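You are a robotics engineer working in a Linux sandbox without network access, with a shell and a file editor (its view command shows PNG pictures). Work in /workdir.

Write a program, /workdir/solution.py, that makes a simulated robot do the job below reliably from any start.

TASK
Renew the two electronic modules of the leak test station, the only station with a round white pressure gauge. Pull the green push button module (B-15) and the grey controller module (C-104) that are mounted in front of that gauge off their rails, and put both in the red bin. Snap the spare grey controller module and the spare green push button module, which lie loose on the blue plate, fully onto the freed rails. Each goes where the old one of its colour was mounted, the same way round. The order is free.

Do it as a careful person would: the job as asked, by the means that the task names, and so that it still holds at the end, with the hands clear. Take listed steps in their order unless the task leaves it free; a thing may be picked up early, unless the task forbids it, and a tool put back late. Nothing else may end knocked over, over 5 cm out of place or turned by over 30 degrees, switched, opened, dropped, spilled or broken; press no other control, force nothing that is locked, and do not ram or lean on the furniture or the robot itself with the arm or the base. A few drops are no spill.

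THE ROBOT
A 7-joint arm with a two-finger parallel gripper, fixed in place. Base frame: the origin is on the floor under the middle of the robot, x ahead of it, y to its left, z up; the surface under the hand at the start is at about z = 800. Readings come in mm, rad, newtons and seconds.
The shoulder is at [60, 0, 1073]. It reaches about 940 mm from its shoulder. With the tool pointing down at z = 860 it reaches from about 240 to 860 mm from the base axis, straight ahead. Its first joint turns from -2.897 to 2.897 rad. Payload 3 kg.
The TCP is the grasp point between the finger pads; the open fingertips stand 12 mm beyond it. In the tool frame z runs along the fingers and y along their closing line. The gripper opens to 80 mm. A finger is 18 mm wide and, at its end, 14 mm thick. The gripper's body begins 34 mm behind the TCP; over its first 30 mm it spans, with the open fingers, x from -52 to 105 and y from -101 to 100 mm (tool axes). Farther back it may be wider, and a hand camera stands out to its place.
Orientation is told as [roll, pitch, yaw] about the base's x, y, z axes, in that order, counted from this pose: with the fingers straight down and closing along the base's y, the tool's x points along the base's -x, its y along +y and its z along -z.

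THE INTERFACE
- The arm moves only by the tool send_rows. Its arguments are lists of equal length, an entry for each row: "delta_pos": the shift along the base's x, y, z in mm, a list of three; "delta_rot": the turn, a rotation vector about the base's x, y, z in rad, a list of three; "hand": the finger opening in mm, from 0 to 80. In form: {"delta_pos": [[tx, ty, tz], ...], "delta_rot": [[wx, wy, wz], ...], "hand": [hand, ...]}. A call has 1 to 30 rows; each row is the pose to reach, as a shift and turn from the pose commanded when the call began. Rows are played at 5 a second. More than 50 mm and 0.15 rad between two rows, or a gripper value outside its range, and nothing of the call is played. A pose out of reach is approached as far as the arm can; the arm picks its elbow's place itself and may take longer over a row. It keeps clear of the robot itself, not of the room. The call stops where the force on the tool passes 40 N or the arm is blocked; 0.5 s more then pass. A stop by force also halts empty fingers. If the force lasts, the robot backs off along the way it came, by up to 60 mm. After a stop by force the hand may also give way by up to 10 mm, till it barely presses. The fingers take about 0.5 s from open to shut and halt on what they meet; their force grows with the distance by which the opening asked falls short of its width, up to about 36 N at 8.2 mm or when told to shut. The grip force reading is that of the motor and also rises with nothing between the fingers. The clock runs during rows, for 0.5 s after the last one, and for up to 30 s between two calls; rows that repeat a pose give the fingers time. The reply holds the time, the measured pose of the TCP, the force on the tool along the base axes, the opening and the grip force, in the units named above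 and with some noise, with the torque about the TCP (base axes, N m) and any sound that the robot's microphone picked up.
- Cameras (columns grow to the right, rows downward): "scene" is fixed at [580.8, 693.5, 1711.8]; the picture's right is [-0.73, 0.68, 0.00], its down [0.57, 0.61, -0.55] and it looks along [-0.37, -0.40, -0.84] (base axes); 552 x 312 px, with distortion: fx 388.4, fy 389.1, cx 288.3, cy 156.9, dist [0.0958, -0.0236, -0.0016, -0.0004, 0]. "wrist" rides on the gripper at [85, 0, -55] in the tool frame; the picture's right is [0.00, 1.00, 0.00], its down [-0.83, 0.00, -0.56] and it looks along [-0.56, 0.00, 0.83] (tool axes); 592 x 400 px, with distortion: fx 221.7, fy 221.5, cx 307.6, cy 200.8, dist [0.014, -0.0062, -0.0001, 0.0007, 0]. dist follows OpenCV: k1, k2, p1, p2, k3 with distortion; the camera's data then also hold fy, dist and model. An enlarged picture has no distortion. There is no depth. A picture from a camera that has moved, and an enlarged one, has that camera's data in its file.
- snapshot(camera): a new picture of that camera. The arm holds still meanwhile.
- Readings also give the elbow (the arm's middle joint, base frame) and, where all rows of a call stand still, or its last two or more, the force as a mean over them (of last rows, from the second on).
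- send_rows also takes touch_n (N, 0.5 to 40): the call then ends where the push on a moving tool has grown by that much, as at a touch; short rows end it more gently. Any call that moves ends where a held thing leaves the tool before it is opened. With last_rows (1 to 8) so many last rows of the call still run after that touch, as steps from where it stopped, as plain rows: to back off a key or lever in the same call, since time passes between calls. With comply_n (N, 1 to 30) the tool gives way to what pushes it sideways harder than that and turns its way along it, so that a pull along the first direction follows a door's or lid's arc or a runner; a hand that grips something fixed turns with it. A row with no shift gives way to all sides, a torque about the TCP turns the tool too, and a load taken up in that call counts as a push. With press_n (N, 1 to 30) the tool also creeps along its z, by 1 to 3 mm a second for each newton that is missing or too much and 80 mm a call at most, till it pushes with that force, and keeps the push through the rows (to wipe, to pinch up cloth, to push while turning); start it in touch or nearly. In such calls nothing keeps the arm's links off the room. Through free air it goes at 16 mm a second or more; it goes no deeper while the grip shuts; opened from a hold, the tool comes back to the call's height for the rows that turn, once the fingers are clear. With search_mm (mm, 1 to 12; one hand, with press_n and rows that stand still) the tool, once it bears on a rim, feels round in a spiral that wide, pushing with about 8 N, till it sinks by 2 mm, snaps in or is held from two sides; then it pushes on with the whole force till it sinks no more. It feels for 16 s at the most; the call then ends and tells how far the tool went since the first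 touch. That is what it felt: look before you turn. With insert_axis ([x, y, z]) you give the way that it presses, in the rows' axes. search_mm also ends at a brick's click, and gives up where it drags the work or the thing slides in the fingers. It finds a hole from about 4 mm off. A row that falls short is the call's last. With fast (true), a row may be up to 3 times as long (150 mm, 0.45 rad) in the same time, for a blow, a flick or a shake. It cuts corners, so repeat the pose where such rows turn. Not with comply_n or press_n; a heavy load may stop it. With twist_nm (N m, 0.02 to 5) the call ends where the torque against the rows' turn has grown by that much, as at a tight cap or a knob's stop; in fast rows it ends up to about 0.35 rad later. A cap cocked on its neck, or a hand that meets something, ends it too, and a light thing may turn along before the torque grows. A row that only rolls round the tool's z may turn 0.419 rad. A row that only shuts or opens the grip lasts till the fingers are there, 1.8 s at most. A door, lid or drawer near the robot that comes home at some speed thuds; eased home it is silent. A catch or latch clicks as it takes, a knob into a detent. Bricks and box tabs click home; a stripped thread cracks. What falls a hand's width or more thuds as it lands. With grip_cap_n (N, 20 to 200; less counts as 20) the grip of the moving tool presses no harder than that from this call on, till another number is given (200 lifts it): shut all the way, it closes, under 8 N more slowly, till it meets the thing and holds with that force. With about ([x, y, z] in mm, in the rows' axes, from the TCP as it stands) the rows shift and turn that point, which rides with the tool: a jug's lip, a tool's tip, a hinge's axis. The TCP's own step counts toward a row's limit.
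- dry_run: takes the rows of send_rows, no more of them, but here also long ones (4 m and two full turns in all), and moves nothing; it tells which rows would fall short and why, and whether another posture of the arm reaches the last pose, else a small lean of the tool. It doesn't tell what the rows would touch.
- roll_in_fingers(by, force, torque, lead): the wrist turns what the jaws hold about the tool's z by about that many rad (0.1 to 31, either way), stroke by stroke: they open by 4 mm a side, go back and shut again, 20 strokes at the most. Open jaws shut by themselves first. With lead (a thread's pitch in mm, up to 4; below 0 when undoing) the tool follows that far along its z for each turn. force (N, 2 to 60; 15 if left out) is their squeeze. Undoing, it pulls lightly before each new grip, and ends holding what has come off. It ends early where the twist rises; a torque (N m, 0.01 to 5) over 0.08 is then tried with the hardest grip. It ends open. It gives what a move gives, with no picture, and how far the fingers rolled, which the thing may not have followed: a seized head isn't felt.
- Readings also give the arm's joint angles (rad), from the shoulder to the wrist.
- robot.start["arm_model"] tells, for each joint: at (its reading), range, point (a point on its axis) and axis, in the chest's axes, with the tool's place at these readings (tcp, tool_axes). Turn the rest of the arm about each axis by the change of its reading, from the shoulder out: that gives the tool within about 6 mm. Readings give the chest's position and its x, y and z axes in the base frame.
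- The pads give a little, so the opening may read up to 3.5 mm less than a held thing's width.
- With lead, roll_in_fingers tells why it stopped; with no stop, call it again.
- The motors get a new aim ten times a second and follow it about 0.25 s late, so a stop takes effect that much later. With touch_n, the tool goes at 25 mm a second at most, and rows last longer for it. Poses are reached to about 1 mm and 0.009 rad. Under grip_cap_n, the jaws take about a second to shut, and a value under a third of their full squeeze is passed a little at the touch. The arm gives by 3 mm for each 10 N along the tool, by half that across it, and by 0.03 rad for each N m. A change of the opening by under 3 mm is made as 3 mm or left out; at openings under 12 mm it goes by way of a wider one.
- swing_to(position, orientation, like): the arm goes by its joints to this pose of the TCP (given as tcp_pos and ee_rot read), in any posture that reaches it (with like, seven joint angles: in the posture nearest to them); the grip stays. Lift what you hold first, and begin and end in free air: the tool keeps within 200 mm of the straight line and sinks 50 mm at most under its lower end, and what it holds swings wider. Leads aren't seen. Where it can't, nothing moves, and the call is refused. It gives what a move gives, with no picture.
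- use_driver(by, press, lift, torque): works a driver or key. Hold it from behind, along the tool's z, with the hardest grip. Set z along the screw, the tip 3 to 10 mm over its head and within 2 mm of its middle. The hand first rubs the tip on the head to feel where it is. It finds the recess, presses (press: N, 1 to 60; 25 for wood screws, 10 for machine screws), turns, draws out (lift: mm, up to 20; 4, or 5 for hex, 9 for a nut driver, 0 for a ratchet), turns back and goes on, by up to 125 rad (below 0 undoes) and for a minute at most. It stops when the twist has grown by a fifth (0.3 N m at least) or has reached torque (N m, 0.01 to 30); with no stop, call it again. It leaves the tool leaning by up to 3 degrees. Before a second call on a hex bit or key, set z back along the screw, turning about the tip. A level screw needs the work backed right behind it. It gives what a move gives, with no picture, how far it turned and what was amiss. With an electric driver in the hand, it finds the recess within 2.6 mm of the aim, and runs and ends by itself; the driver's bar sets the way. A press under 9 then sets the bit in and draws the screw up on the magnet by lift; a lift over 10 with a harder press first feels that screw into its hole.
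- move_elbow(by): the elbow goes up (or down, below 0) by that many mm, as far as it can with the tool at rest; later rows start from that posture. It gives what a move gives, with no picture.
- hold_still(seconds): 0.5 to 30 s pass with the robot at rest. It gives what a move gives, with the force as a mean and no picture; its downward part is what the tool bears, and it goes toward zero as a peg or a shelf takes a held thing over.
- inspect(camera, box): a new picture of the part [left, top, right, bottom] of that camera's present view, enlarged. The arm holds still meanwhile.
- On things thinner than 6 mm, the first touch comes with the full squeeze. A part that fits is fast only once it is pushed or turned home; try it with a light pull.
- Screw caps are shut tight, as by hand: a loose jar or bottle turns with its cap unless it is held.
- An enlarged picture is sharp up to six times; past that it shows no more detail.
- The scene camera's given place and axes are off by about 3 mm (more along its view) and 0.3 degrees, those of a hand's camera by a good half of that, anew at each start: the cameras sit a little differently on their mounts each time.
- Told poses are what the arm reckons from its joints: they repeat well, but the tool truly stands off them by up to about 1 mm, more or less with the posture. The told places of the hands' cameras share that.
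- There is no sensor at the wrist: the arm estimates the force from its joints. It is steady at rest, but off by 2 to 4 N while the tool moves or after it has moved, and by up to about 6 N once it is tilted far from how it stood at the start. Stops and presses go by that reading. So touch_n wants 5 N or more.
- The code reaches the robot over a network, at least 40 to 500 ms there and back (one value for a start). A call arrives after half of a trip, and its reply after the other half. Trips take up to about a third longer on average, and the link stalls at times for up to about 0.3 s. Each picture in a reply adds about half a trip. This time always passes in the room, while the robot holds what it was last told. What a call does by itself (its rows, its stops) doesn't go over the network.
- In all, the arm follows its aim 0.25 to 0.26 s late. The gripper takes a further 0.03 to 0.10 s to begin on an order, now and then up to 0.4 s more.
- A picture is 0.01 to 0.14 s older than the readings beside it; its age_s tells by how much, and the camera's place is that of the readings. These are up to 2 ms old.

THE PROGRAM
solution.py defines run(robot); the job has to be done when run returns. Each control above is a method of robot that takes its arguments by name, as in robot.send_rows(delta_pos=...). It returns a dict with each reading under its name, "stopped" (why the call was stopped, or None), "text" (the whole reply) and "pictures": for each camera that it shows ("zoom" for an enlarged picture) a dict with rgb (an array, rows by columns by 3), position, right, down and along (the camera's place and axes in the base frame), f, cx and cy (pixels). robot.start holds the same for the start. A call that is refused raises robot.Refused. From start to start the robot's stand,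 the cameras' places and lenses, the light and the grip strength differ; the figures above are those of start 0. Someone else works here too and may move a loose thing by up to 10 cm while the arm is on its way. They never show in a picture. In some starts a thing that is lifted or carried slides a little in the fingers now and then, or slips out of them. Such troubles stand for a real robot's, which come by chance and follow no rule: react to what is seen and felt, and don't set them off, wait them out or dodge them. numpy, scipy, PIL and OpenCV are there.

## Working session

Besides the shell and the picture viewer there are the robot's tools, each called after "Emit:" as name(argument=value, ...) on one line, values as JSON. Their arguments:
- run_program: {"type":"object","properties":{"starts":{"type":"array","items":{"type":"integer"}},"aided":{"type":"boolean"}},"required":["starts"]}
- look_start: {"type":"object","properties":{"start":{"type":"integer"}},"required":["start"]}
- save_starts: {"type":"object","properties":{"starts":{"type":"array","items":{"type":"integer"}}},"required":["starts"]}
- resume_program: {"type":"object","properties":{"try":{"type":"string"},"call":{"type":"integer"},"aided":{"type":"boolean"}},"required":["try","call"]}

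Start 0 reads:
time_s: 0.0
tcp_pos: [207.7, 419.7, 1144.6]
ee_rot: [0.0, -0.002, 0.0]
wrist_force: [0.0, 0.0, 0.0]
torque: [0.0, 0.0, 0.0]
gripper_width: 80.1
gripper_force: 0.2
joint angles: [1.199, -0.358, 0.03, 2.257, 0.01, 1.241, 1.223]
elbow: [46.0, -30.0, 1397.9]
chest position: [0.2, 0.0, 1073.0]
chest axes: [[1.0, 0.0004, 0.0], [-0.0004, 1.0, 0.0], [0.0, 0.0, 1.0]]
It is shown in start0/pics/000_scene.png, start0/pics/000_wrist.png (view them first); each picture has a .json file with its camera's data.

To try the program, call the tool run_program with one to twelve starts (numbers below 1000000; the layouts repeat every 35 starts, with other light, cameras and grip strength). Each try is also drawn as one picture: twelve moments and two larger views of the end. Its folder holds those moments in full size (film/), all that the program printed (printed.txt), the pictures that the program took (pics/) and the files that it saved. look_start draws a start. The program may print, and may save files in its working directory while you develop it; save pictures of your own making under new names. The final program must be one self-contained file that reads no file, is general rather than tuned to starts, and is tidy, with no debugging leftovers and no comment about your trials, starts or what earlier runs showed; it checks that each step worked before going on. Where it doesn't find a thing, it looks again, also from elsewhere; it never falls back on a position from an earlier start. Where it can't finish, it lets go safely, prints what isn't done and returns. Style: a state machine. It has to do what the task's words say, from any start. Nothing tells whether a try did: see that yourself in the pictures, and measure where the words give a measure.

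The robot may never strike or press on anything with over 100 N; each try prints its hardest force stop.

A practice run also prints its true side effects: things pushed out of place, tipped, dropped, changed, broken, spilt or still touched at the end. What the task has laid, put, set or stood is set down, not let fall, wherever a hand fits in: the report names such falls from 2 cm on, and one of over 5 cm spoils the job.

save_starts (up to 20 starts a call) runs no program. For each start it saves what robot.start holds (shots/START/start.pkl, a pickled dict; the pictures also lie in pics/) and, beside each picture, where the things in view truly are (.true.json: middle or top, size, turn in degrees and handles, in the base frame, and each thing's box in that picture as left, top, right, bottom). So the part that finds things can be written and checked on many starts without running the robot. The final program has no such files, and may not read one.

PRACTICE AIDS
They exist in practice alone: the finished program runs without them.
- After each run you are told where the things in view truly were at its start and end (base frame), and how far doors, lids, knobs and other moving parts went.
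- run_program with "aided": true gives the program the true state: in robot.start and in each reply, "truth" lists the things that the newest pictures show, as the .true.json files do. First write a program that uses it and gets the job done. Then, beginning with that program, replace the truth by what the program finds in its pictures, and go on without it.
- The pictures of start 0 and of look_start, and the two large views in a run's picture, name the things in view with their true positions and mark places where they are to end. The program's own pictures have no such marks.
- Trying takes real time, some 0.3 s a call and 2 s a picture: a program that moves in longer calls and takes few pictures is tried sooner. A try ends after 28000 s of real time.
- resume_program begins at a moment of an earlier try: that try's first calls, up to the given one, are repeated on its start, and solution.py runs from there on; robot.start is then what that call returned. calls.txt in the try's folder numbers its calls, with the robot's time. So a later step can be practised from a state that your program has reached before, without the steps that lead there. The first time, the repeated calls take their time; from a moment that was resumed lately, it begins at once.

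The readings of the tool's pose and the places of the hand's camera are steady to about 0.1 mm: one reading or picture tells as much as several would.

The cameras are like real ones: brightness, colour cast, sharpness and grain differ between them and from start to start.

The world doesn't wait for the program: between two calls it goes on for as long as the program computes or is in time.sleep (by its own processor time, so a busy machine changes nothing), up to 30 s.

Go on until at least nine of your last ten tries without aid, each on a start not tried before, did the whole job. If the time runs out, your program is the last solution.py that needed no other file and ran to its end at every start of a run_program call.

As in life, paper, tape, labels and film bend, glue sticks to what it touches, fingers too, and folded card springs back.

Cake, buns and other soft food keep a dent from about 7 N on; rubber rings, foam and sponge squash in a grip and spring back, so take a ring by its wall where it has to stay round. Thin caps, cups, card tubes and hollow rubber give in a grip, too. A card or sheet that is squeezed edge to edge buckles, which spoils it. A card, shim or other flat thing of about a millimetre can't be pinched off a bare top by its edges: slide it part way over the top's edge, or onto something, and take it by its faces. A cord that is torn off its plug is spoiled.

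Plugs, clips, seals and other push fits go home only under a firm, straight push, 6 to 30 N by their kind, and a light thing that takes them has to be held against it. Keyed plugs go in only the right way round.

```bash
cd /workdir; ls -laR . | head -50; cat start0/pics/*.json; nproc; free -g; python3 -c "import cv2, scipy, numpy; print(cv2.__version__, scipy.__version__, numpy.__version__)"; python3 --version
```

```text
.:
total 16
drwxr-xr-x  4 agent agent 4096 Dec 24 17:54 .
drwxr-xr-x 22 root  root  4096 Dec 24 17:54 ..
drwxr-xr-x  2 agent agent 4096 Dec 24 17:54 pics
drwxr-xr-x  3 agent agent 4096 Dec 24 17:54 start0

./pics:
total 8
drwxr-xr-x 2 agent agent 4096 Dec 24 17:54 .
drwxr-xr-x 4 agent agent 4096 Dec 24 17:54 ..

./start0:
total 12
drwxr-xr-x 3 agent agent 4096 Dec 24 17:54 .
drwxr-xr-x 4 agent agent 4096 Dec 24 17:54 ..
drwxr-xr-x 2 agent agent 4096 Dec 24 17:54 pics

./start0/pics:
total 640
drwxr-xr-x 2 agent agent   4096 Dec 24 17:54 .
drwxr-xr-x 3 agent agent   4096 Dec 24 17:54 ..
-rw-r--r-- 1 agent agent    276 Jan  1  1970 000_scene.json
-rw-r--r-- 1 agent agent 242830 Jan  1  1970 000_scene.png
-rw-r--r-- 1 agent agent    268 Jan  1  1970 000_wrist.json
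-rw-r--r-- 1 agent agent 389346 Jan  1  1970 000_wrist.png
{"position": [580.8, 693.5, 1711.8], "right": [-0.7327, 0.6805, 0.0], "down": [0.5704, 0.6141, -0.5455], "along": [-0.3712, -0.3997, -0.8381], "f": 388.4, "cx": 288.3, "cy": 156.9, "fy": 389.1, "dist": [0.0958, -0.0236, -0.0016, -0.0004, 0], "model": "radial", "age_s": 0.068}{"position": [122.6, 419.3, 1199.8], "right": [0.0006, 1.0, 0.0005], "down": [0.8272, -0.0007, 0.5618], "along": [0.5618, 0.0, -0.8272], "f": 221.7, "cx": 307.6, "cy": 200.8, "fy": 221.5, "dist": [0.014, -0.0062, -0.0001, 0.0007, 0], "model": "radial", "age_s": 0.017}2
               total        used        free      shared  buff/cache   available
Mem:               3           0           3           0           0           3
Swap:              0           0           0
4.12.0 1.16.1 2.3.5
Python 3.13.15
```

View /workdir/start0/pics/000_scene.png

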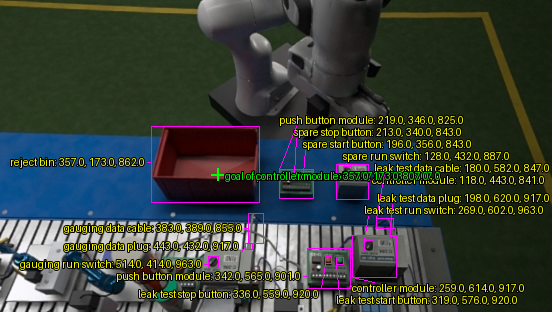

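View /workdir/start0/pics/000_wrist.png

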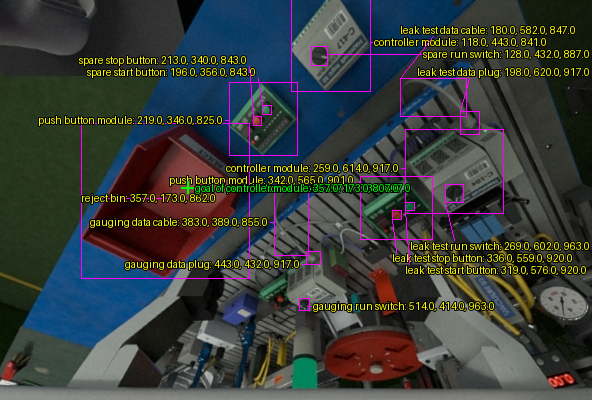

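Emit:
save_starts(starts=[0,1,2,3,4,5,6,7,8,9,10,11,12,13,14,15,16,17,18,19])

```text
shots/0: start.pkl, pics/000_scene.true.json, pics/000_wrist.true.json
shots/1: start.pkl, pics/000_scene.true.json, pics/000_wrist.true.json
shots/2: start.pkl, pics/000_scene.true.json, pics/000_wrist.true.json
shots/3: start.pkl, pics/000_scene.true.json, pics/000_wrist.true.json
shots/4: start.pkl, pics/000_scene.true.json, pics/000_wrist.true.json
shots/5: start.pkl, pics/000_scene.true.json, pics/000_wrist.true.json
shots/6: start.pkl, pics/000_scene.true.json, pics/000_wrist.true.json
shots/7: start.pkl, pics/000_scene.true.json, pics/000_wrist.true.json
shots/8: start.pkl, pics/000_scene.true.json, pics/000_wrist.true.json
shots/9: start.pkl, pics/000_scene.true.json, pics/000_wrist.true.json
shots/10: start.pkl, pics/000_scene.true.json, pics/000_wrist.true.json
shots/11: start.pkl, pics/000_scene.true.json, pics/000_wrist.true.json
shots/12: start.pkl, pics/000_scene.true.json, pics/000_wrist.true.json
shots/13: start.pkl, pics/000_scene.true.json, pics/000_wrist.true.json
shots/14: start.pkl, pics/000_scene.true.json, pics/000_wrist.true.json
shots/15: start.pkl, pics/000_scene.true.json, pics/000_wrist.true.json
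shots/16: start.pkl, pics/000_scene.true.json, pics/000_wrist.true.json
shots/17: start.pkl, pics/000_scene.true.json, pics/000_wrist.true.json
shots/18: start.pkl, pics/000_scene.true.json, pics/000_wrist.true.json
shots/19: start.pkl, pics/000_scene.true.json, pics/000_wrist.true.json
```

Emit:
look_start(start=1)

```text
time_s: 0.0
tcp_pos: [228.9, 471.2, 1241.8]
ee_rot: [0.0, 0.0, 0.0]
wrist_force: [0.0, 0.0, 0.0]
torque: [0.0, 0.0, 0.0]
gripper_width: 80.1
gripper_force: 0.0
joint angles: [1.194, -0.185, 0.03, 1.84, 0.005, 1.487, 1.222]
elbow: [66.0, 22.0, 1398.9]
chest position: [-0.0, -0.0, 1072.9]
chest axes: [[1.0, 0.0, 0.0], [0.0, 1.0, 0.0], [0.0, 0.0, 1.0]]
pictures: runs/002_start1/pics/000_scene.png, runs/002_start1/pics/000_wrist.png
```

```bash
cd /workdir; ls -R shots/0 runs; python3 -c "
import json,pickle
for c in ['scene','wrist']:
    d=json.load(open(f'shots/0/pics/000_{c}.true.json'))
    print(type(d))
    for t in (d if isinstance(d,list) else d.items()): print(t)
s=pickle.load(open('shots/0/start.pkl','rb'))
for k,v in s.items():
    if k!='pictures': print(k,v)
for c,p in s['pictures'].items():
    print(c,{k:(v if k!='rgb' else v.shape) for k,v in p.items()})
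"
```

```text
runs:
002_start1

runs/002_start1:
pics

runs/002_start1/pics:
000_scene.json
000_scene.png
000_wrist.json
000_wrist.png

shots/0:
pics
start.pkl

shots/0/pics:
000_scene.json
000_scene.png
000_scene.true.json
000_wrist.json
000_wrist.png
000_wrist.true.json
<class 'dict'>
('time_s', 0.0)
('things', [{'name': 'push button module', 'centre': [342.0, 565.0, 901.0], 'size': [86.0, 73.0, 49.0], 'yaw': -45.0, 'tilt': 0, 'foot_top_z': [876.0, 926.0], 'box': [307, 248, 350, 288]}, {'name': 'reject bin', 'centre': [357.0, 173.0, 862.0], 'size': [150.0, 235.0, 125.0], 'yaw': -135.0, 'tilt': 0, 'foot_top_z': [800.0, 925.0], 'handles': [[276.0, 254.0, 865.0]], 'box': [151, 126, 259, 202]}, {'name': 'controller module', 'centre': [259.0, 614.0, 917.0], 'size': [70.0, 70.0, 82.0], 'yaw': -45.0, 'tilt': 0, 'foot_top_z': [876.0, 958.0], 'box': [352, 235, 396, 277]}, {'name': 'leak test run switch', 'centre': [269.0, 602.0, 963.0], 'handles': [[269.0, 602.0, 967.0]], 'moves': 'turns', 'axis': [0.0, 0.0, -1.0], 'pivot': [269.0, 602.0, 958.0], 'now': 70.0, 'shut_open': [0.0, 70.0], 'box': [364, 240, 373, 251]}, {'name': 'spare run switch', 'centre': [128.0, 432.0, 887.0], 'handles': [[128.0, 432.0, 891.0]], 'moves': 'turns', 'axis': [0.0, 0.0, -1.0], 'pivot': [128.0, 432.0, 882.0], 'now': 0.0, 'shut_open': [0.0, 70.0], 'box': [343, 166, 351, 175]}, {'name': 'leak test stop button', 'centre': [336.0, 559.0, 920.0], 'handles': [[336.0, 559.0, 924.0]], 'moves': 'slides', 'axis': [0.0, 0.0, -1.0], 'now': -0.0, 'shut_open': [0.0, 3.0], 'box': [325, 256, 331, 263]}, {'name': 'leak test start button', 'centre': [319.0, 576.0, 920.0], 'handles': [[319.0, 576.0, 924.0]], 'moves': 'slides', 'axis': [0.0, 0.0, -1.0], 'now': -0.0, 'shut_open': [0.0, 3.0], 'box': [336, 257, 343, 264]},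 {'name': 'leak test data plug', 'centre': [198.0, 620.0, 917.0], 'size': [14.0, 14.0, 35.0], 'yaw': -45.0, 'tilt': 90, 'foot_top_z': [910.0, 924.0], 'box': [390, 228, 395, 236]}, {'name': 'spare start button', 'centre': [196.0, 356.0, 843.0], 'handles': [[196.0, 356.0, 847.0]], 'moves': 'slides', 'axis': [0.0, 0.0, -1.0], 'now': -0.0, 'shut_open': [0.0, 3.0], 'box': [303, 174, 308, 179]}, {'name': 'spare stop button', 'centre': [213.0, 340.0, 843.0], 'handles': [[213.0, 340.0, 847.0]], 'moves': 'slides', 'axis': [0.0, 0.0, -1.0], 'now': -0.0, 'shut_open': [0.0, 3.0], 'box': [294, 174, 299, 179]}, {'name': 'controller module', 'centre': [118.0, 443.0, 841.0], 'size': [70.0, 70.0, 82.0], 'yaw': -45.0, 'tilt': 0, 'foot_top_z': [800.0, 881.0], 'box': [336, 164, 368, 199]}, {'name': 'gauging data plug', 'centre': [443.0, 432.0, 917.0], 'size': [14.0, 14.0, 35.0], 'yaw': -45.0, 'tilt': 90, 'foot_top_z': [910.0, 924.0], 'box': [245, 243, 252, 249]}, {'name': 'push button module', 'centre': [219.0, 346.0, 825.0], 'size': [86.0, 73.0, 49.0], 'yaw': -45.0, 'tilt': 0, 'foot_top_z': [800.0, 849.0], 'box': [279, 169, 313, 198]}, {'name': 'gauging data cable', 'centre': [383.0, 389.0, 855.0], 'corners': [[430.0, 419.0, 917.0], [403.0, 438.0, 805.0], [359.0, 375.0, 822.0], [370.0, 361.0, 874.0]], 'top_z': 917.0, 'box': [248, 213, 263, 243]}, {'name': 'leak test data cable', 'centre': [180.0, 582.0, 847.0], 'corners': [[232.0, 610.0, 805.0], [157.0, 573.0, 857.0], [166.0, 564.0, 822.0], [232.0, 610.0, 805.0]], 'top_z': 917.0, 'box': [376, 218, 393, 228]}, {'name': 'gauging run switch', 'centre': [514.0, 414.0, 963.0], 'handles': [[514.0, 414.0, 967.0]], 'moves': 'turns', 'axis': [0.0, 0.0, -1.0], 'pivot': [514.0, 414.0, 958.0], 'now': 70.0, 'shut_open': [0.0, 70.0], 'box': [208, 256, 218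, 267]}])
<class 'dict'>
('time_s', 0.0)
('things', [{'name': 'push button module', 'centre': [342.0, 565.0, 901.0], 'size': [86.0, 73.0, 49.0], 'yaw': -45.0, 'tilt': 0, 'foot_top_z': [876.0, 926.0], 'box': [360, 176, 432, 239]}, {'name': 'reject bin', 'centre': [357.0, 173.0, 862.0], 'size': [150.0, 235.0, 125.0], 'yaw': -135.0, 'tilt': 0, 'foot_top_z': [800.0, 925.0], 'handles': [[276.0, 254.0, 865.0]], 'box': [81, 123, 249, 278]}, {'name': 'controller module', 'centre': [259.0, 614.0, 917.0], 'size': [70.0, 70.0, 82.0], 'yaw': -45.0, 'tilt': 0, 'foot_top_z': [876.0, 958.0], 'box': [405, 129, 503, 213]}, {'name': 'leak test run switch', 'centre': [269.0, 602.0, 963.0], 'handles': [[269.0, 602.0, 967.0]], 'moves': 'turns', 'axis': [0.0, 0.0, -1.0], 'pivot': [269.0, 602.0, 958.0], 'now': 70.0, 'shut_open': [0.0, 70.0], 'box': [445, 184, 463, 202]}, {'name': 'spare run switch', 'centre': [128.0, 432.0, 887.0], 'handles': [[128.0, 432.0, 891.0]], 'moves': 'turns', 'axis': [0.0, 0.0, -1.0], 'pivot': [128.0, 432.0, 882.0], 'now': 0.0, 'shut_open': [0.0, 70.0], 'box': [311, 46, 327, 65]}, {'name': 'leak test stop button', 'centre': [336.0, 559.0, 920.0], 'handles': [[336.0, 559.0, 924.0]], 'moves': 'slides', 'axis': [0.0, 0.0, -1.0], 'now': -0.0, 'shut_open': [0.0, 3.0], 'box': [392, 210, 401, 219]}, {'name': 'leak test start button', 'centre': [319.0, 576.0, 920.0], 'handles': [[319.0, 576.0, 924.0]], 'moves': 'slides', 'axis': [0.0, 0.0, -1.0], 'now': -0.0, 'shut_open': [0.0, 3.0], 'box': [405, 202, 414, 210]}, {'name': 'leak test data plug', 'centre': [198.0, 620.0, 917.0], 'size': [14.0, 14.0, 35.0], 'yaw': -45.0, 'tilt': 90, 'foot_top_z': [910.0, 924.0], 'box': [460, 111, 479, 134]}, {'name': 'spare start button', 'centre': [196.0, 356.0, 843.0], 'handles': [[196.0, 356.0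, 847.0]], 'moves': 'slides', 'axis': [0.0, 0.0, -1.0], 'now': -0.0, 'shut_open': [0.0, 3.0], 'box': [262, 105, 271, 114]}, {'name': 'spare stop button', 'centre': [213.0, 340.0, 843.0], 'handles': [[213.0, 340.0, 847.0]], 'moves': 'slides', 'axis': [0.0, 0.0, -1.0], 'now': -0.0, 'shut_open': [0.0, 3.0], 'box': [253, 116, 261, 125]}, {'name': 'controller module', 'centre': [118.0, 443.0, 841.0], 'size': [70.0, 70.0, 82.0], 'yaw': -45.0, 'tilt': 0, 'foot_top_z': [800.0, 881.0], 'box': [291, -4, 370, 91]}, {'name': 'gauging data plug', 'centre': [443.0, 432.0, 917.0], 'size': [14.0, 14.0, 35.0], 'yaw': -45.0, 'tilt': 90, 'foot_top_z': [910.0, 924.0], 'box': [306, 251, 320, 264]}, {'name': 'push button module', 'centre': [219.0, 346.0, 825.0], 'size': [86.0, 73.0, 49.0], 'yaw': -45.0, 'tilt': 0, 'foot_top_z': [800.0, 849.0], 'box': [229, 82, 297, 155]}, {'name': 'gauging data cable', 'centre': [383.0, 389.0, 855.0], 'corners': [[430.0, 419.0, 917.0], [403.0, 438.0, 805.0], [359.0, 375.0, 822.0], [370.0, 361.0, 874.0]], 'top_z': 917.0, 'box': [274, 190, 308, 255]}, {'name': 'leak test data cable', 'centre': [180.0, 582.0, 847.0], 'corners': [[232.0, 610.0, 805.0], [157.0, 573.0, 857.0], [166.0, 564.0, 822.0], [232.0, 610.0, 805.0]], 'top_z': 917.0, 'box': [400, 78, 466, 116]}, {'name': 'gauging run switch', 'centre': [514.0, 414.0, 963.0], 'handles': [[514.0, 414.0, 967.0]], 'moves': 'turns', 'axis': [0.0, 0.0, -1.0], 'pivot': [514.0, 414.0, 958.0], 'now': 70.0, 'shut_open': [0.0, 70.0], 'box': [299, 298, 309, 310]}])
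stopped None
text time_s: 0.0
tcp_pos: [207.7, 419.7, 1144.6]
ee_rot: [0.0, -0.002, 0.0]
wrist_force: [0.0, 0.0, 0.0]
torque: [0.0, 0.0, 0.0]
gripper_width: 80.1
gripper_force: 0.2
joint angles: [1.199, -0.358, 0.03, 2.257, 0.01, 1.241, 1.223]
elbow: [46.0, -30.0, 1397.9]
chest position: [0.2, 0.0, 1073.0]
chest axes: [[1.0, 0.0004, 0.0], [-0.0004, 1.0, 0.0], [0.0, 0.0, 1.0]]
time_s 0.0
tcp_pos [207.7, 419.7, 1144.6]
ee_rot [0.0, -0.002, 0.0]
wrist_force [0.0, 0.0, 0.0]
torque [0.0, 0.0, 0.0]
gripper_width 80.1
gripper_force 0.2
joint angles [1.199, -0.358, 0.03, 2.257, 0.01, 1.241, 1.223]
elbow [46.0, -30.0, 1397.9]
chest position [0.2, 0.0, 1073.0]
chest axes [[1.0, 0.0004, 0.0], [-0.0004, 1.0, 0.0], [0.0, 0.0, 1.0]]
arm_model {'at': [1.19852, -0.35709, 0.02985, 2.25758, 0.0103, 1.24041, 1.22278], 'range': [[-2.86234, 2.86234], [-1.72788, 1.72788], [-2.86234, 2.86234], [0.10472, 3.03687], [-2.86234, 2.86234], [-0.57596, 3.12414], [-3.64774, 2.07694]], 'point': [[60.0, 0.0, 0.0], [60.0, 0.0, 0.0], [19.8, -102.9, 296.1], [45.6, -30.0, 324.9], [177.8, 336.9, 278.6], [177.8, 336.9, 278.6], [207.8, 419.7, 171.6]], 'axis': [[0.0, 0.0, 1.0], [-0.9315, 0.3638, 0.0], [-0.1272, -0.3256, 0.9369], [-0.9412, 0.3376, -0.0104], [0.3226, 0.8894, -0.3239], [-0.9402, 0.3407, -0.0007], [0.0009, 0.0004, -1.0]], 'slides': [False, False, False, False, False, False, False], 'tcp': [207.9, 419.7, 71.6], 'tool_axes': [[-1.0, -0.0003, -0.0009], [-0.0003, 1.0, 0.0004], [0.0009, 0.0004, -1.0]]}
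scene {'position': array([ 580.8,  693.5, 1711.8]), 'right': array([-0.7327,  0.6805,  0.    ]), 'down': array([ 0.5704,  0.6141, -0.5455]), 'along': array([-0.3712, -0.3997, -0.8381]), 'f': 388.4, 'cx': 288.3, 'cy': 156.9, 'fy': 389.1, 'dist': array([ 0.0958, -0.0236, -0.0016, -0.0004,  0.    ]), 'model': 'radial', 'age_s': 0.068, 'rgb': (312, 552, 3)}
wrist {'position': array([ 122.6,  419.3, 1199.8]), 'right': array([6.e-04, 1.e+00, 5.e-04]), 'down': array([ 8.272e-01, -7.000e-04,  5.618e-01]), 'along': array([ 0.5618,  0.    , -0.8272]), 'f': 221.7, 'cx': 307.6, 'cy': 200.8, 'fy': 221.5, 'dist': array([ 0.014 , -0.0062, -0.0001,  0.0007,  0.    ]), 'model': 'radial', 'age_s': 0.017, 'rgb': (400, 592, 3)}
```

View /workdir/runs/002_start1/pics/000_wrist.png

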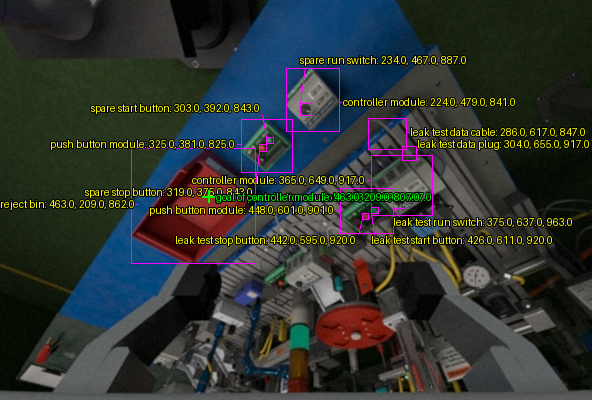

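```bash
cd /workdir; mkdir -p tmp; python3 -c "
import json,pickle,cv2,numpy as np
for s in range(20):
    st=pickle.load(open(f'shots/{s}/start.pkl','rb'))
    th={}
    for c in ['scene','wrist']:
        for t in json.load(open(f'shots/{s}/pics/000_{c}.true.json'))['things']:
            if t['name'] in('push button module','controller module','reject bin'):
                th[(t['name'][:4],tuple(t['centre']))]=t['yaw']
    print(s,st['tcp_pos'],st['ee_rot'],st['pictures']['scene']['position'],st['pictures']['wrist']['f'])
    print('   ',sorted(th.items()))
im=cv2.imread('shots/0/pics/000_wrist.png');cv2.imwrite('tmp/a.png',cv2.resize(im,None,fx=2.5,fy=2.5,interpolation=cv2.INTER_CUBIC))
im=cv2.imread('shots/0/pics/000_scene.png');cv2.imwrite('tmp/b.png',cv2.resize(im,None,fx=2.5,fy=2.5,interpolation=cv2.INTER_CUBIC))
"
```

```text
0 [207.7, 419.7, 1144.6] [0.0, -0.002, 0.0] [ 580.8  693.5 1711.8] 221.7
    [(('cont', (118.0, 443.0, 841.0)), -45.0), (('cont', (259.0, 614.0, 917.0)), -45.0), (('push', (219.0, 346.0, 825.0)), -45.0), (('push', (342.0, 565.0, 901.0)), -45.0), (('reje', (357.0, 173.0, 862.0)), -135.0)]
1 [228.9, 471.2, 1241.8] [0.0, 0.0, 0.0] [ 901.4  422.8 1686.7] 221.7
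    [(('cont', (224.0, 479.0, 841.0)), -45.0), (('cont', (365.0, 649.0, 917.0)), -45.0), (('push', (325.0, 381.0, 825.0)), -45.0), (('push', (448.0, 601.0, 901.0)), -45.0), (('reje', (463.0, 209.0, 862.0)), -135.0)]
2 [357.8, 201.0, 1151.4] [0.0, 0.0, 0.002] [ 989.9  -40.1 1683.9] 221.7
    [(('cont', (447.0, 180.0, 841.0)), -90.0), (('cont', (667.0, 200.0, 917.0)), -90.0), (('push', (450.0, 40.0, 825.0)), -90.0), (('push', (692.0, 108.0, 901.0)), -90.0), (('reje', (425.0, -180.0, 862.0)), 180.0)]
3 [82.5, 429.1, 1214.6] [0.0, 0.0, 0.0] [ 982.2  634.2 1969.9] 221.7
    [(('cont', (153.0, 479.0, 841.0)), -45.0), (('cont', (294.0, 649.0, 917.0)), -45.0), (('push', (254.0, 382.0, 825.0)), -45.0), (('push', (377.0, 601.0, 901.0)), -45.0), (('reje', (392.0, 209.0, 862.0)), -135.0)]
4 [327.4, 237.7, 1162.5] [0.0, 0.0, 0.002] [-177.9  476.7 1709.9] 221.7
    [(('cont', (259.0, 614.0, 917.0)), -45.0), (('cont', (504.0, 426.0, 917.0)), -45.0), (('push', (219.0, 346.0, 825.0)), -45.0), (('push', (342.0, 565.0, 901.0)), -45.0), (('push', (572.0, 368.0, 901.0)), -45.0), (('reje', (357.0, 173.0, 862.0)), -135.0)]
5 [462.9, 163.0, 1139.2] [0.0, 0.0, 0.0] [-376.7  226.4 1511.9] 221.7
    [(('cont', (259.0, 684.0, 917.0)), -45.0), (('cont', (504.0, 496.0, 917.0)), -45.0), (('push', (342.0, 636.0, 901.0)), -45.0), (('push', (572.0, 439.0, 901.0)), -45.0), (('reje', (357.0, 244.0, 862.0)), -135.0)]
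6 [342.7, 279.6, 1209.2] [0.0, -0.002, 0.0] [1002.2 -256.4 1601.7] 221.7
    [(('cont', (447.0, 180.0, 841.0)), -90.0), (('cont', (667.0, 200.0, 917.0)), -90.0), (('push', (692.0, 108.0, 901.0)), -90.0), (('reje', (425.0, -180.0, 862.0)), 180.0)]
7 [-115.3, 470.7, 1145.5] [-0.002, 0.0, 0.0] [ 313.4 1044.1 1604.2] 221.7
    [(('cont', (153.0, 479.0, 841.0)), -45.0), (('cont', (295.0, 649.0, 917.0)), -45.0), (('push', (377.0, 601.0, 901.0)), -45.0), (('reje', (392.0, 209.0, 862.0)), -135.0)]
8 [301.9, 441.8, 1206.2] [0.0, 0.0, -0.002] [-228.6  590.1 1628.1] 221.7
    [(('cont', (259.0, 613.0, 917.0)), -45.0), (('cont', (504.0, 425.0, 917.0)), -45.0), (('push', (342.0, 565.0, 901.0)), -45.0), (('reje', (357.0, 173.0, 862.0)), -135.0)]
9 [31.4, 468.6, 1179.2] [0.0, 0.002, 0.0] [ 499.9 1208.3 1848.1] 221.7
    [(('cont', (118.0, 514.0, 841.0)), -45.0), (('cont', (259.0, 684.0, 917.0)), -45.0), (('push', (219.0, 417.0, 825.0)), -45.0), (('push', (342.0, 636.0, 901.0)), -45.0), (('reje', (357.0, 244.0, 862.0)), -135.0)]
10 [417.1, -176.5, 1189.2] [0.002, -0.002, -0.004] [ 885.3  364.  1636.4] 221.7
    [(('cont', (667.0, 200.0, 917.0)), -90.0), (('cont', (707.0, -106.0, 917.0)), -90.0), (('push', (450.0, 40.0, 825.0)), -90.0), (('push', (692.0, 108.0, 901.0)), -90.0), (('push', (714.0, -194.0, 901.0)), -90.0), (('reje', (425.0, -180.0, 862.0)), 180.0)]
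11 [353.6, 368.6, 1210.9] [0.0, -0.002, 0.0] [-386.2  384.  1470.2] 221.7
    [(('cont', (294.0, 649.0, 917.0)), -45.0), (('cont', (539.0, 461.0, 917.0)), -45.0), (('push', (377.0, 601.0, 901.0)), -45.0), (('reje', (392.0, 209.0, 862.0)), -135.0)]
12 [202.8, 440.7, 1213.6] [0.0, 0.0, 0.0] [ -54.9  856.4 1559.6] 221.7
    [(('cont', (118.0, 443.0, 841.0)), -45.0), (('cont', (259.0, 613.0, 917.0)), -45.0), (('push', (219.0, 346.0, 825.0)), -45.0), (('push', (342.0, 565.0, 901.0)), -45.0), (('reje', (357.0, 173.0, 862.0)), -135.0)]
13 [-160.8, 457.8, 1221.0] [0.002, 0.0, 0.002] [ 809.8  578.6 1728.2] 221.7
    [(('cont', (259.0, 684.0, 917.0)), -45.0), (('push', (342.0, 636.0, 901.0)), -45.0), (('reje', (357.0, 244.0, 862.0)), -135.0)]
14 [435.1, -25.0, 1148.3] [0.0, 0.0, 0.0] [ 947.4  341.3 1602.2] 221.7
    [(('cont', (447.0, 180.0, 841.0)), -90.0), (('cont', (667.0, 200.0, 917.0)), -90.0), (('cont', (707.0, -106.0, 917.0)), -90.0), (('push', (450.0, 40.0, 825.0)), -90.0), (('push', (692.0, 108.0, 901.0)), -90.0), (('reje', (425.0, -180.0, 862.0)), 180.0)]
15 [387.4, 175.9, 1230.9] [0.0, 0.0, 0.0] [-310.7  324.  1578.6] 221.7
    [(('cont', (295.0, 649.0, 917.0)), -45.0), (('push', (377.0, 601.0, 901.0)), -45.0), (('reje', (392.0, 209.0, 862.0)), -135.0)]
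16 [280.6, 370.5, 1229.4] [0.0, 0.0, 0.002] [ -10.3  966.3 1442.7] 221.7
    [(('cont', (259.0, 614.0, 917.0)), -45.0), (('cont', (504.0, 426.0, 917.0)), -45.0), (('push', (342.0, 565.0, 901.0)), -45.0), (('reje', (357.0, 173.0, 862.0)), -135.0)]
17 [-86.6, 419.4, 1178.5] [0.0, 0.0, 0.002] [ 268.7  903.8 1711.6] 221.7
    [(('cont', (118.0, 514.0, 841.0)), -45.0), (('cont', (259.0, 684.0, 917.0)), -45.0), (('push', (342.0, 636.0, 901.0)), -45.0), (('reje', (357.0, 244.0, 862.0)), -135.0)]
18 [472.0, -188.4, 1162.2] [0.0, 0.0, 0.0] [ -96.   394.  1471.9] 221.7
    [(('cont', (667.0, 200.0, 917.0)), -90.0), (('cont', (707.0, -106.0, 917.0)), -90.0), (('push', (450.0, 40.0, 825.0)), -90.0), (('push', (692.0, 108.0, 901.0)), -90.0), (('push', (714.0, -194.0, 901.0)), -90.0), (('reje', (425.0, -180.0, 862.0)), 180.0)]
19 [315.0, 384.6, 1143.5] [0.0, 0.0, 0.002] [-371.7  266.4 1488.7] 221.7
    [(('cont', (294.0, 649.0, 917.0)), -45.0), (('cont', (539.0, 461.0, 917.0)), -45.0), (('push', (254.0, 382.0, 825.0)), -45.0), (('push', (377.0, 601.0, 901.0)), -45.0), (('reje', (392.0, 209.0, 862.0)), -135.0)]
```

View /workdir/tmp/a.png

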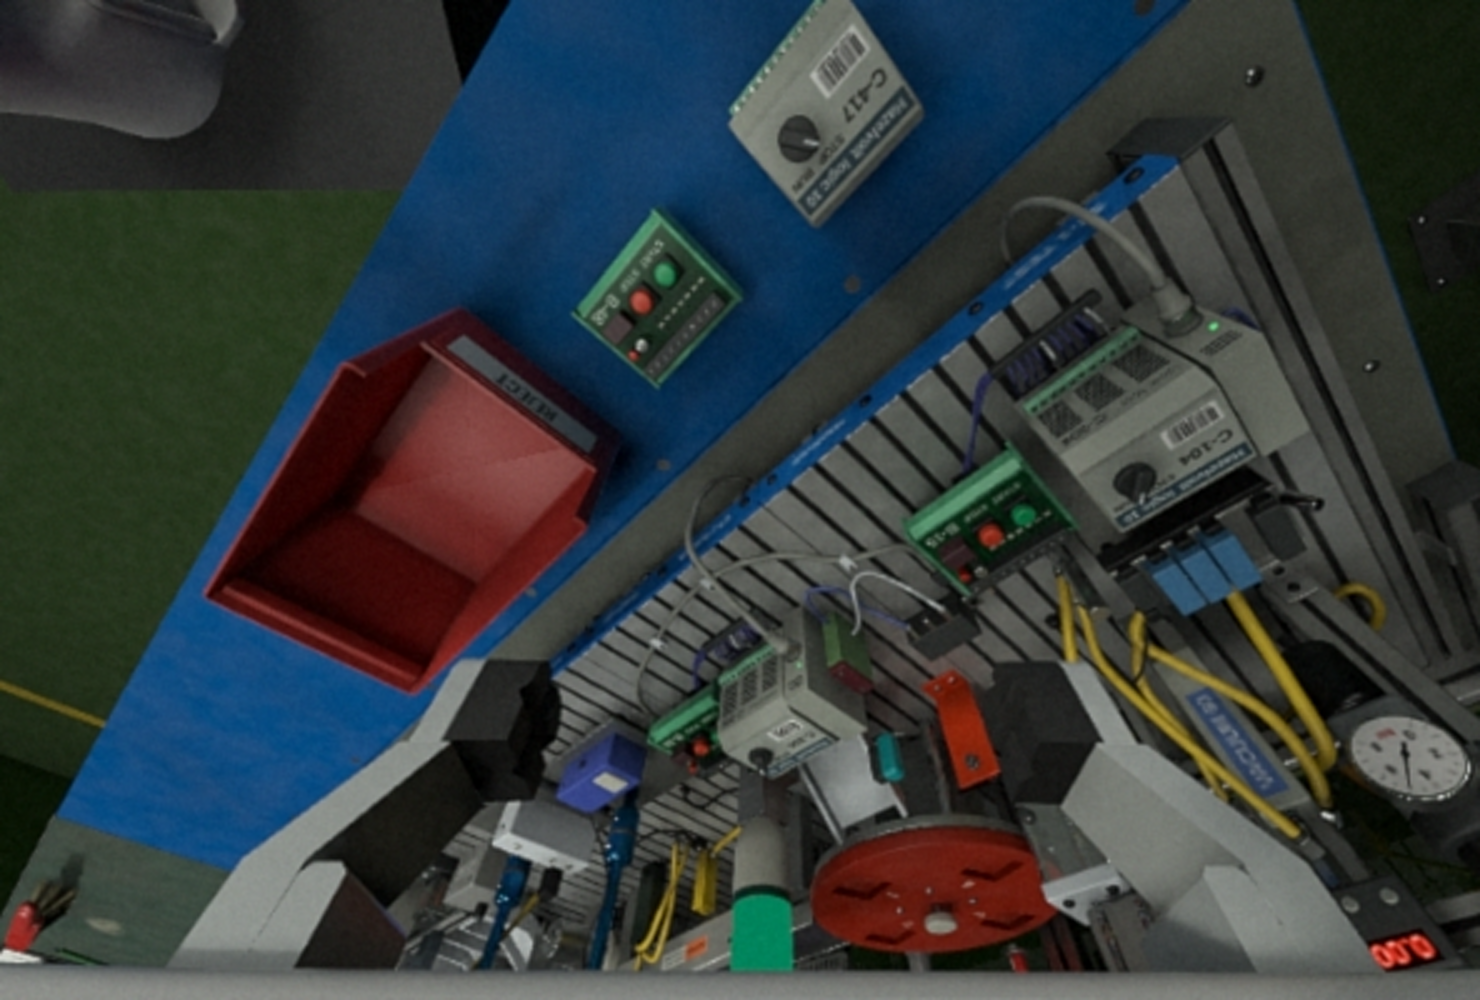

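View /workdir/tmp/b.png

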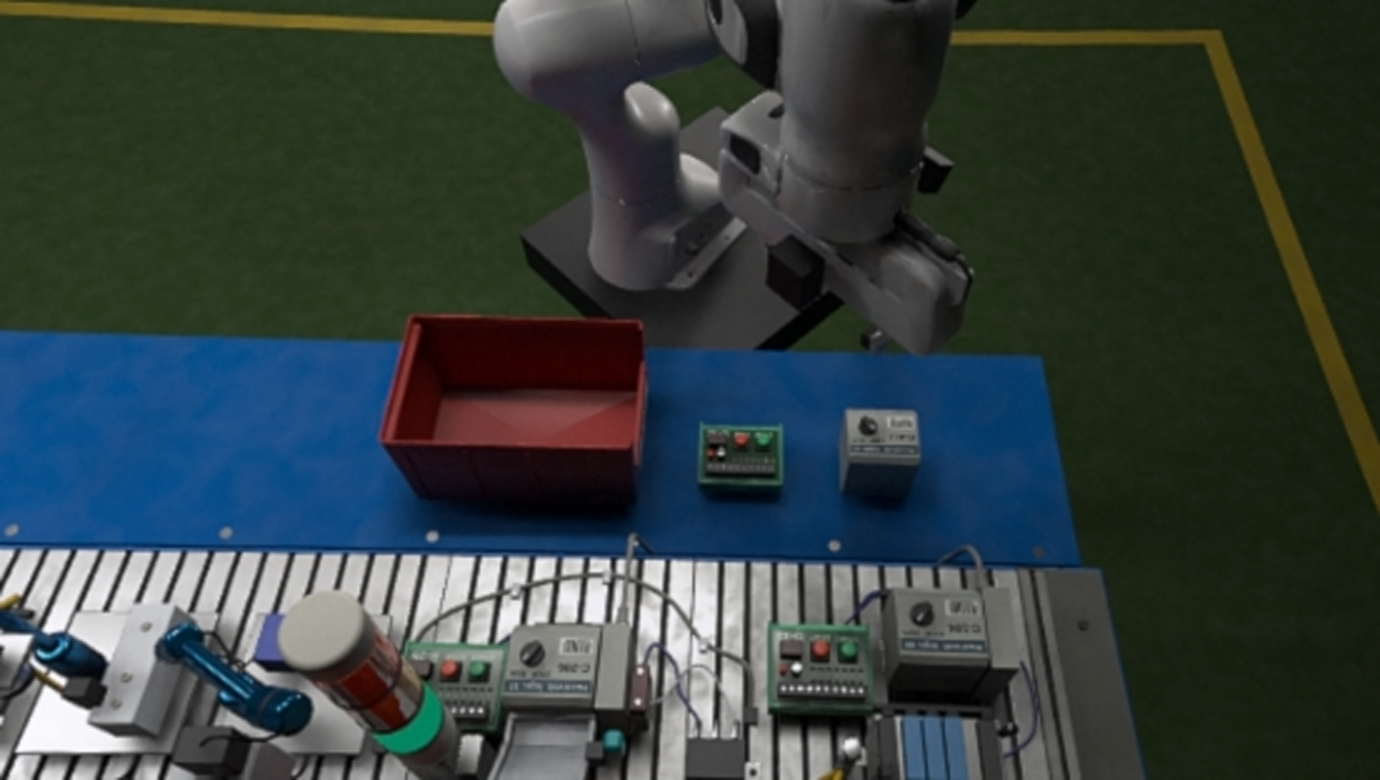

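Emit:
save_starts(starts=[20,21,22,23,24,25,26,27,28,29,30,31,32,33,34,35,36,37,38,39])

```text
shots/20: start.pkl, pics/000_scene.true.json, pics/000_wrist.true.json
shots/21: start.pkl, pics/000_scene.true.json, pics/000_wrist.true.json
shots/22: start.pkl, pics/000_scene.true.json, pics/000_wrist.true.json
shots/23: start.pkl, pics/000_scene.true.json, pics/000_wrist.true.json
shots/24: start.pkl, pics/000_scene.true.json, pics/000_wrist.true.json
shots/25: start.pkl, pics/000_scene.true.json, pics/000_wrist.true.json
shots/26: start.pkl, pics/000_scene.true.json, pics/000_wrist.true.json
shots/27: start.pkl, pics/000_scene.true.json, pics/000_wrist.true.json
shots/28: start.pkl, pics/000_scene.true.json, pics/000_wrist.true.json
shots/29: start.pkl, pics/000_scene.true.json, pics/000_wrist.true.json
shots/30: start.pkl, pics/000_scene.true.json, pics/000_wrist.true.json
shots/31: start.pkl, pics/000_scene.true.json, pics/000_wrist.true.json
shots/32: start.pkl, pics/000_scene.true.json, pics/000_wrist.true.json
shots/33: start.pkl, pics/000_scene.true.json, pics/000_wrist.true.json
shots/34: start.pkl, pics/000_scene.true.json, pics/000_wrist.true.json
shots/35: start.pkl, pics/000_scene.true.json, pics/000_wrist.true.json
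shots/36: start.pkl, pics/000_scene.true.json, pics/000_wrist.true.json
shots/37: start.pkl, pics/000_scene.true.json, pics/000_wrist.true.json
shots/38: start.pkl, pics/000_scene.true.json, pics/000_wrist.true.json
shots/39: start.pkl, pics/000_scene.true.json, pics/000_wrist.true.json
```

```bash
cd /workdir; python3 -c "
import json,pickle,cv2,numpy as np
for s in range(20,40):
    st=pickle.load(open(f'shots/{s}/start.pkl','rb'))
    th={}
    for c in ['scene','wrist']:
        for t in json.load(open(f'shots/{s}/pics/000_{c}.true.json'))['things']:
            if t['name'] in('push button module','controller module','reject bin'):
                th[(t['name'][:4],tuple(int(x) for x in t['centre']))]=t['yaw']
    print(s,st['tcp_pos'],st['pictures']['scene']['position'],st['pictures']['wrist']['f'],st['pictures']['scene']['f'],st['pictures']['scene']['rgb'].shape,st['pictures']['wrist']['rgb'].shape,st['chest position'])
    print('   ',sorted(th.items()))
for c in ['wrist','scene']:
  for k in range(3):
    ims=[]
    for s in range(k*12,k*12+12):
        im=cv2.imread(f'shots/{s}/pics/000_{c}.png'); im=cv2.resize(im,(500,338) if c=='wrist' else (500,283),interpolation=cv2.INTER_AREA)
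        cv2.putText(im,str(s),(5,25),0,0.8,(0,255,255),2); ims.append(im)
    cv2.imwrite(f'tmp/m_{c}{k}.png',np.vstack([np.hstack(ims[i*4:i*4+4]) for i in range(3)]))
"
```

```text
20 [258.4, 395.8, 1229.2] [-385.8  323.8 1518.7] 221.7 420.2 (312, 552, 3) (400, 592, 3) [-0.0, -0.1, 1073.1]
    [(('cont', (259, 684, 917)), -45.0), (('cont', (504, 496, 917)), -45.0), (('push', (219, 417, 825)), -45.0), (('push', (342, 636, 901)), -45.0), (('reje', (357, 244, 862)), -135.0)]
21 [256.2, 320.5, 1198.3] [ 690.5  460.8 1741.2] 221.7 420.2 (312, 552, 3) (400, 592, 3) [-0.1, 0.1, 1073.0]
    [(('cont', (447, 180, 841)), -90.0), (('cont', (667, 200, 917)), -90.0), (('push', (692, 108, 901)), -90.0), (('reje', (425, -180, 862)), -180.0)]
22 [372.9, 203.2, 1208.0] [-258.9  434.6 1628.4] 221.7 420.2 (312, 552, 3) (400, 592, 3) [-0.1, 0.1, 1073.0]
    [(('cont', (295, 649, 917)), -45.0), (('cont', (539, 461, 917)), -45.0), (('push', (254, 381, 825)), -45.0), (('push', (377, 601, 901)), -45.0), (('push', (607, 403, 901)), -45.0), (('reje', (392, 209, 862)), -135.0)]
23 [476.8, 175.8, 1245.1] [ 260.9  620.  1506.9] 221.7 420.2 (312, 552, 3) (400, 592, 3) [0.3, 0.1, 1072.9]
    [(('cont', (447, 180, 841)), -90.0), (('cont', (667, 200, 917)), -90.0), (('push', (449, 40, 825)), -90.0), (('push', (692, 108, 901)), -90.0), (('reje', (425, -180, 862)), -180.0)]
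24 [333.4, 403.5, 1136.1] [-184.9  495.3 1682.9] 221.7 420.2 (312, 552, 3) (400, 592, 3) [0.0, -0.0, 1073.2]
    [(('cont', (294, 649, 917)), -45.0), (('cont', (539, 461, 917)), -45.0), (('push', (254, 382, 825)), -45.0), (('push', (377, 601, 901)), -45.0), (('reje', (392, 209, 862)), -135.0)]
25 [396.7, 83.1, 1137.6] [ 542.9  680.7 1451.5] 221.7 420.2 (312, 552, 3) (400, 592, 3) [-0.1, -0.1, 1072.9]
    [(('cont', (447, 180, 841)), -90.0), (('cont', (667, 200, 917)), -90.0), (('push', (450, 40, 825)), -90.0), (('push', (692, 108, 901)), -90.0), (('reje', (425, -180, 862)), 180.0)]
26 [208.7, 437.6, 1213.4] [-324.4  438.7 1553. ] 221.7 420.2 (312, 552, 3) (400, 592, 3) [-0.1, 0.0, 1073.0]
    [(('cont', (153, 479, 841)), -45.0), (('cont', (295, 649, 917)), -45.0), (('push', (254, 381, 825)), -45.0), (('push', (377, 601, 901)), -45.0), (('reje', (392, 209, 862)), -135.0)]
27 [477.8, -234.9, 1139.3] [ 874.8  446.6 1578.9] 221.7 405.8 (312, 552, 3) (400, 592, 3) [-0.1, -0.1, 1073.1]
    [(('cont', (667, 200, 917)), -90.0), (('cont', (707, -106, 917)), -90.0), (('push', (450, 40, 825)), -90.0), (('push', (692, 108, 901)), -90.0), (('push', (714, -194, 901)), -90.0), (('reje', (425, -180, 862)), 180.0)]
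28 [70.0, 489.6, 1174.7] [ 667.5  714.1 1689.3] 221.7 402.2 (312, 552, 3) (400, 592, 3) [-0.0, 0.0, 1073.0]
    [(('cont', (153, 479, 841)), -45.0), (('cont', (295, 649, 917)), -45.0), (('push', (254, 381, 825)), -45.0), (('push', (377, 601, 901)), -45.0), (('reje', (392, 209, 862)), -135.0)]
29 [-36.7, 399.0, 1160.3] [ -78.3  644.1 1710.4] 221.7 420.2 (312, 552, 3) (400, 592, 3) [-0.0, 0.1, 1073.2]
    [(('cont', (153, 479, 841)), -45.0), (('cont', (294, 649, 917)), -45.0), (('push', (254, 382, 825)), -45.0), (('push', (377, 601, 901)), -45.0), (('reje', (392, 209, 862)), -135.0)]
30 [108.4, 448.6, 1194.3] [ 159.1  805.  1711.9] 221.7 420.2 (312, 552, 3) (400, 592, 3) [0.0, -0.1, 1073.0]
    [(('cont', (153, 479, 841)), -45.0), (('cont', (294, 649, 917)), -45.0), (('push', (254, 382, 825)), -45.0), (('push', (377, 601, 901)), -45.0), (('reje', (392, 209, 862)), -135.0)]
31 [74.4, 533.8, 1238.1] [ 507.1 1181.5 1839.5] 221.7 420.2 (312, 552, 3) (400, 592, 3) [0.0, -0.0, 1073.0]
    [(('cont', (153, 479, 841)), -45.0), (('cont', (294, 649, 917)), -45.0), (('push', (377, 601, 901)), -45.0), (('reje', (392, 209, 862)), -135.0)]
32 [344.4, 332.9, 1153.9] [ 338.7 1038.2 1993.8] 221.7 420.2 (312, 552, 3) (400, 592, 3) [-0.1, 0.0, 1073.1]
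    [(('cont', (295, 649, 917)), -45.0), (('cont', (539, 461, 917)), -45.0), (('push', (254, 381, 825)), -45.0), (('push', (377, 601, 901)), -45.0), (('reje', (392, 209, 862)), -135.0)]
33 [-13.4, 482.8, 1150.1] [ 474.8  928.2 1592.8] 221.7 405.5 (312, 552, 3) (400, 592, 3) [-0.1, -0.0, 1073.0]
    [(('cont', (153, 479, 841)), -45.0), (('cont', (294, 649, 917)), -45.0), (('push', (254, 382, 825)), -45.0), (('push', (377, 601, 901)), -45.0), (('reje', (392, 209, 862)), -135.0)]
34 [406.8, 264.3, 1217.1] [-150.9  650.3 1651.5] 221.7 408.3 (312, 552, 3) (400, 592, 3) [-0.1, -0.0, 1073.1]
    [(('cont', (295, 649, 917)), -45.0), (('cont', (539, 461, 917)), -45.0), (('push', (254, 381, 825)), -45.0), (('push', (377, 601, 901)), -45.0), (('push', (607, 403, 901)), -45.0), (('reje', (392, 209, 862)), -135.0)]
35 [360.6, 175.9, 1243.6] [ 687.7  803.4 1564. ] 221.7 391.6 (312, 552, 3) (400, 592, 3) [0.1, 0.1, 1073.0]
    [(('cont', (259, 613, 917)), -45.0), (('cont', (504, 425, 917)), -45.0), (('push', (342, 565, 901)), -45.0), (('push', (572, 368, 901)), -45.0), (('reje', (357, 173, 862)), -135.0)]
36 [-8.4, 384.2, 1245.0] [-120.1  782.8 1641.9] 221.7 420.2 (312, 552, 3) (400, 592, 3) [-0.0, 0.0, 1072.9]
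    [(('cont', (365, 649, 917)), -45.0), (('push', (448, 601, 901)), -45.0), (('reje', (463, 209, 862)), -135.0)]
37 [476.2, 194.0, 1224.5] [ 212.5  561.6 1560. ] 221.7 420.2 (312, 552, 3) (400, 592, 3) [-0.1, -0.0, 1073.0]
    [(('cont', (447, 180, 841)), -90.0), (('cont', (667, 200, 917)), -90.0), (('push', (449, 40, 825)), -90.0), (('push', (692, 108, 901)), -90.0), (('reje', (425, -180, 862)), -180.0)]
38 [-73.3, 435.1, 1210.2] [  61.2  985.8 1596.5] 221.7 420.2 (312, 552, 3) (400, 592, 3) [-0.2, -0.0, 1073.1]
    [(('cont', (153, 479, 841)), -45.0), (('cont', (294, 649, 917)), -45.0), (('push', (377, 601, 901)), -45.0), (('reje', (392, 209, 862)), -135.0)]
39 [92.6, 389.3, 1224.5] [-237.8  794.1 1458. ] 221.7 420.2 (312, 552, 3) (400, 592, 3) [0.1, 0.0, 1073.2]
    [(('cont', (118, 443, 841)), -45.0), (('cont', (259, 614, 917)), -45.0), (('push', (219, 346, 825)), -45.0), (('push', (342, 565, 901)), -45.0), (('reje', (357, 173, 862)), -135.0)]
```

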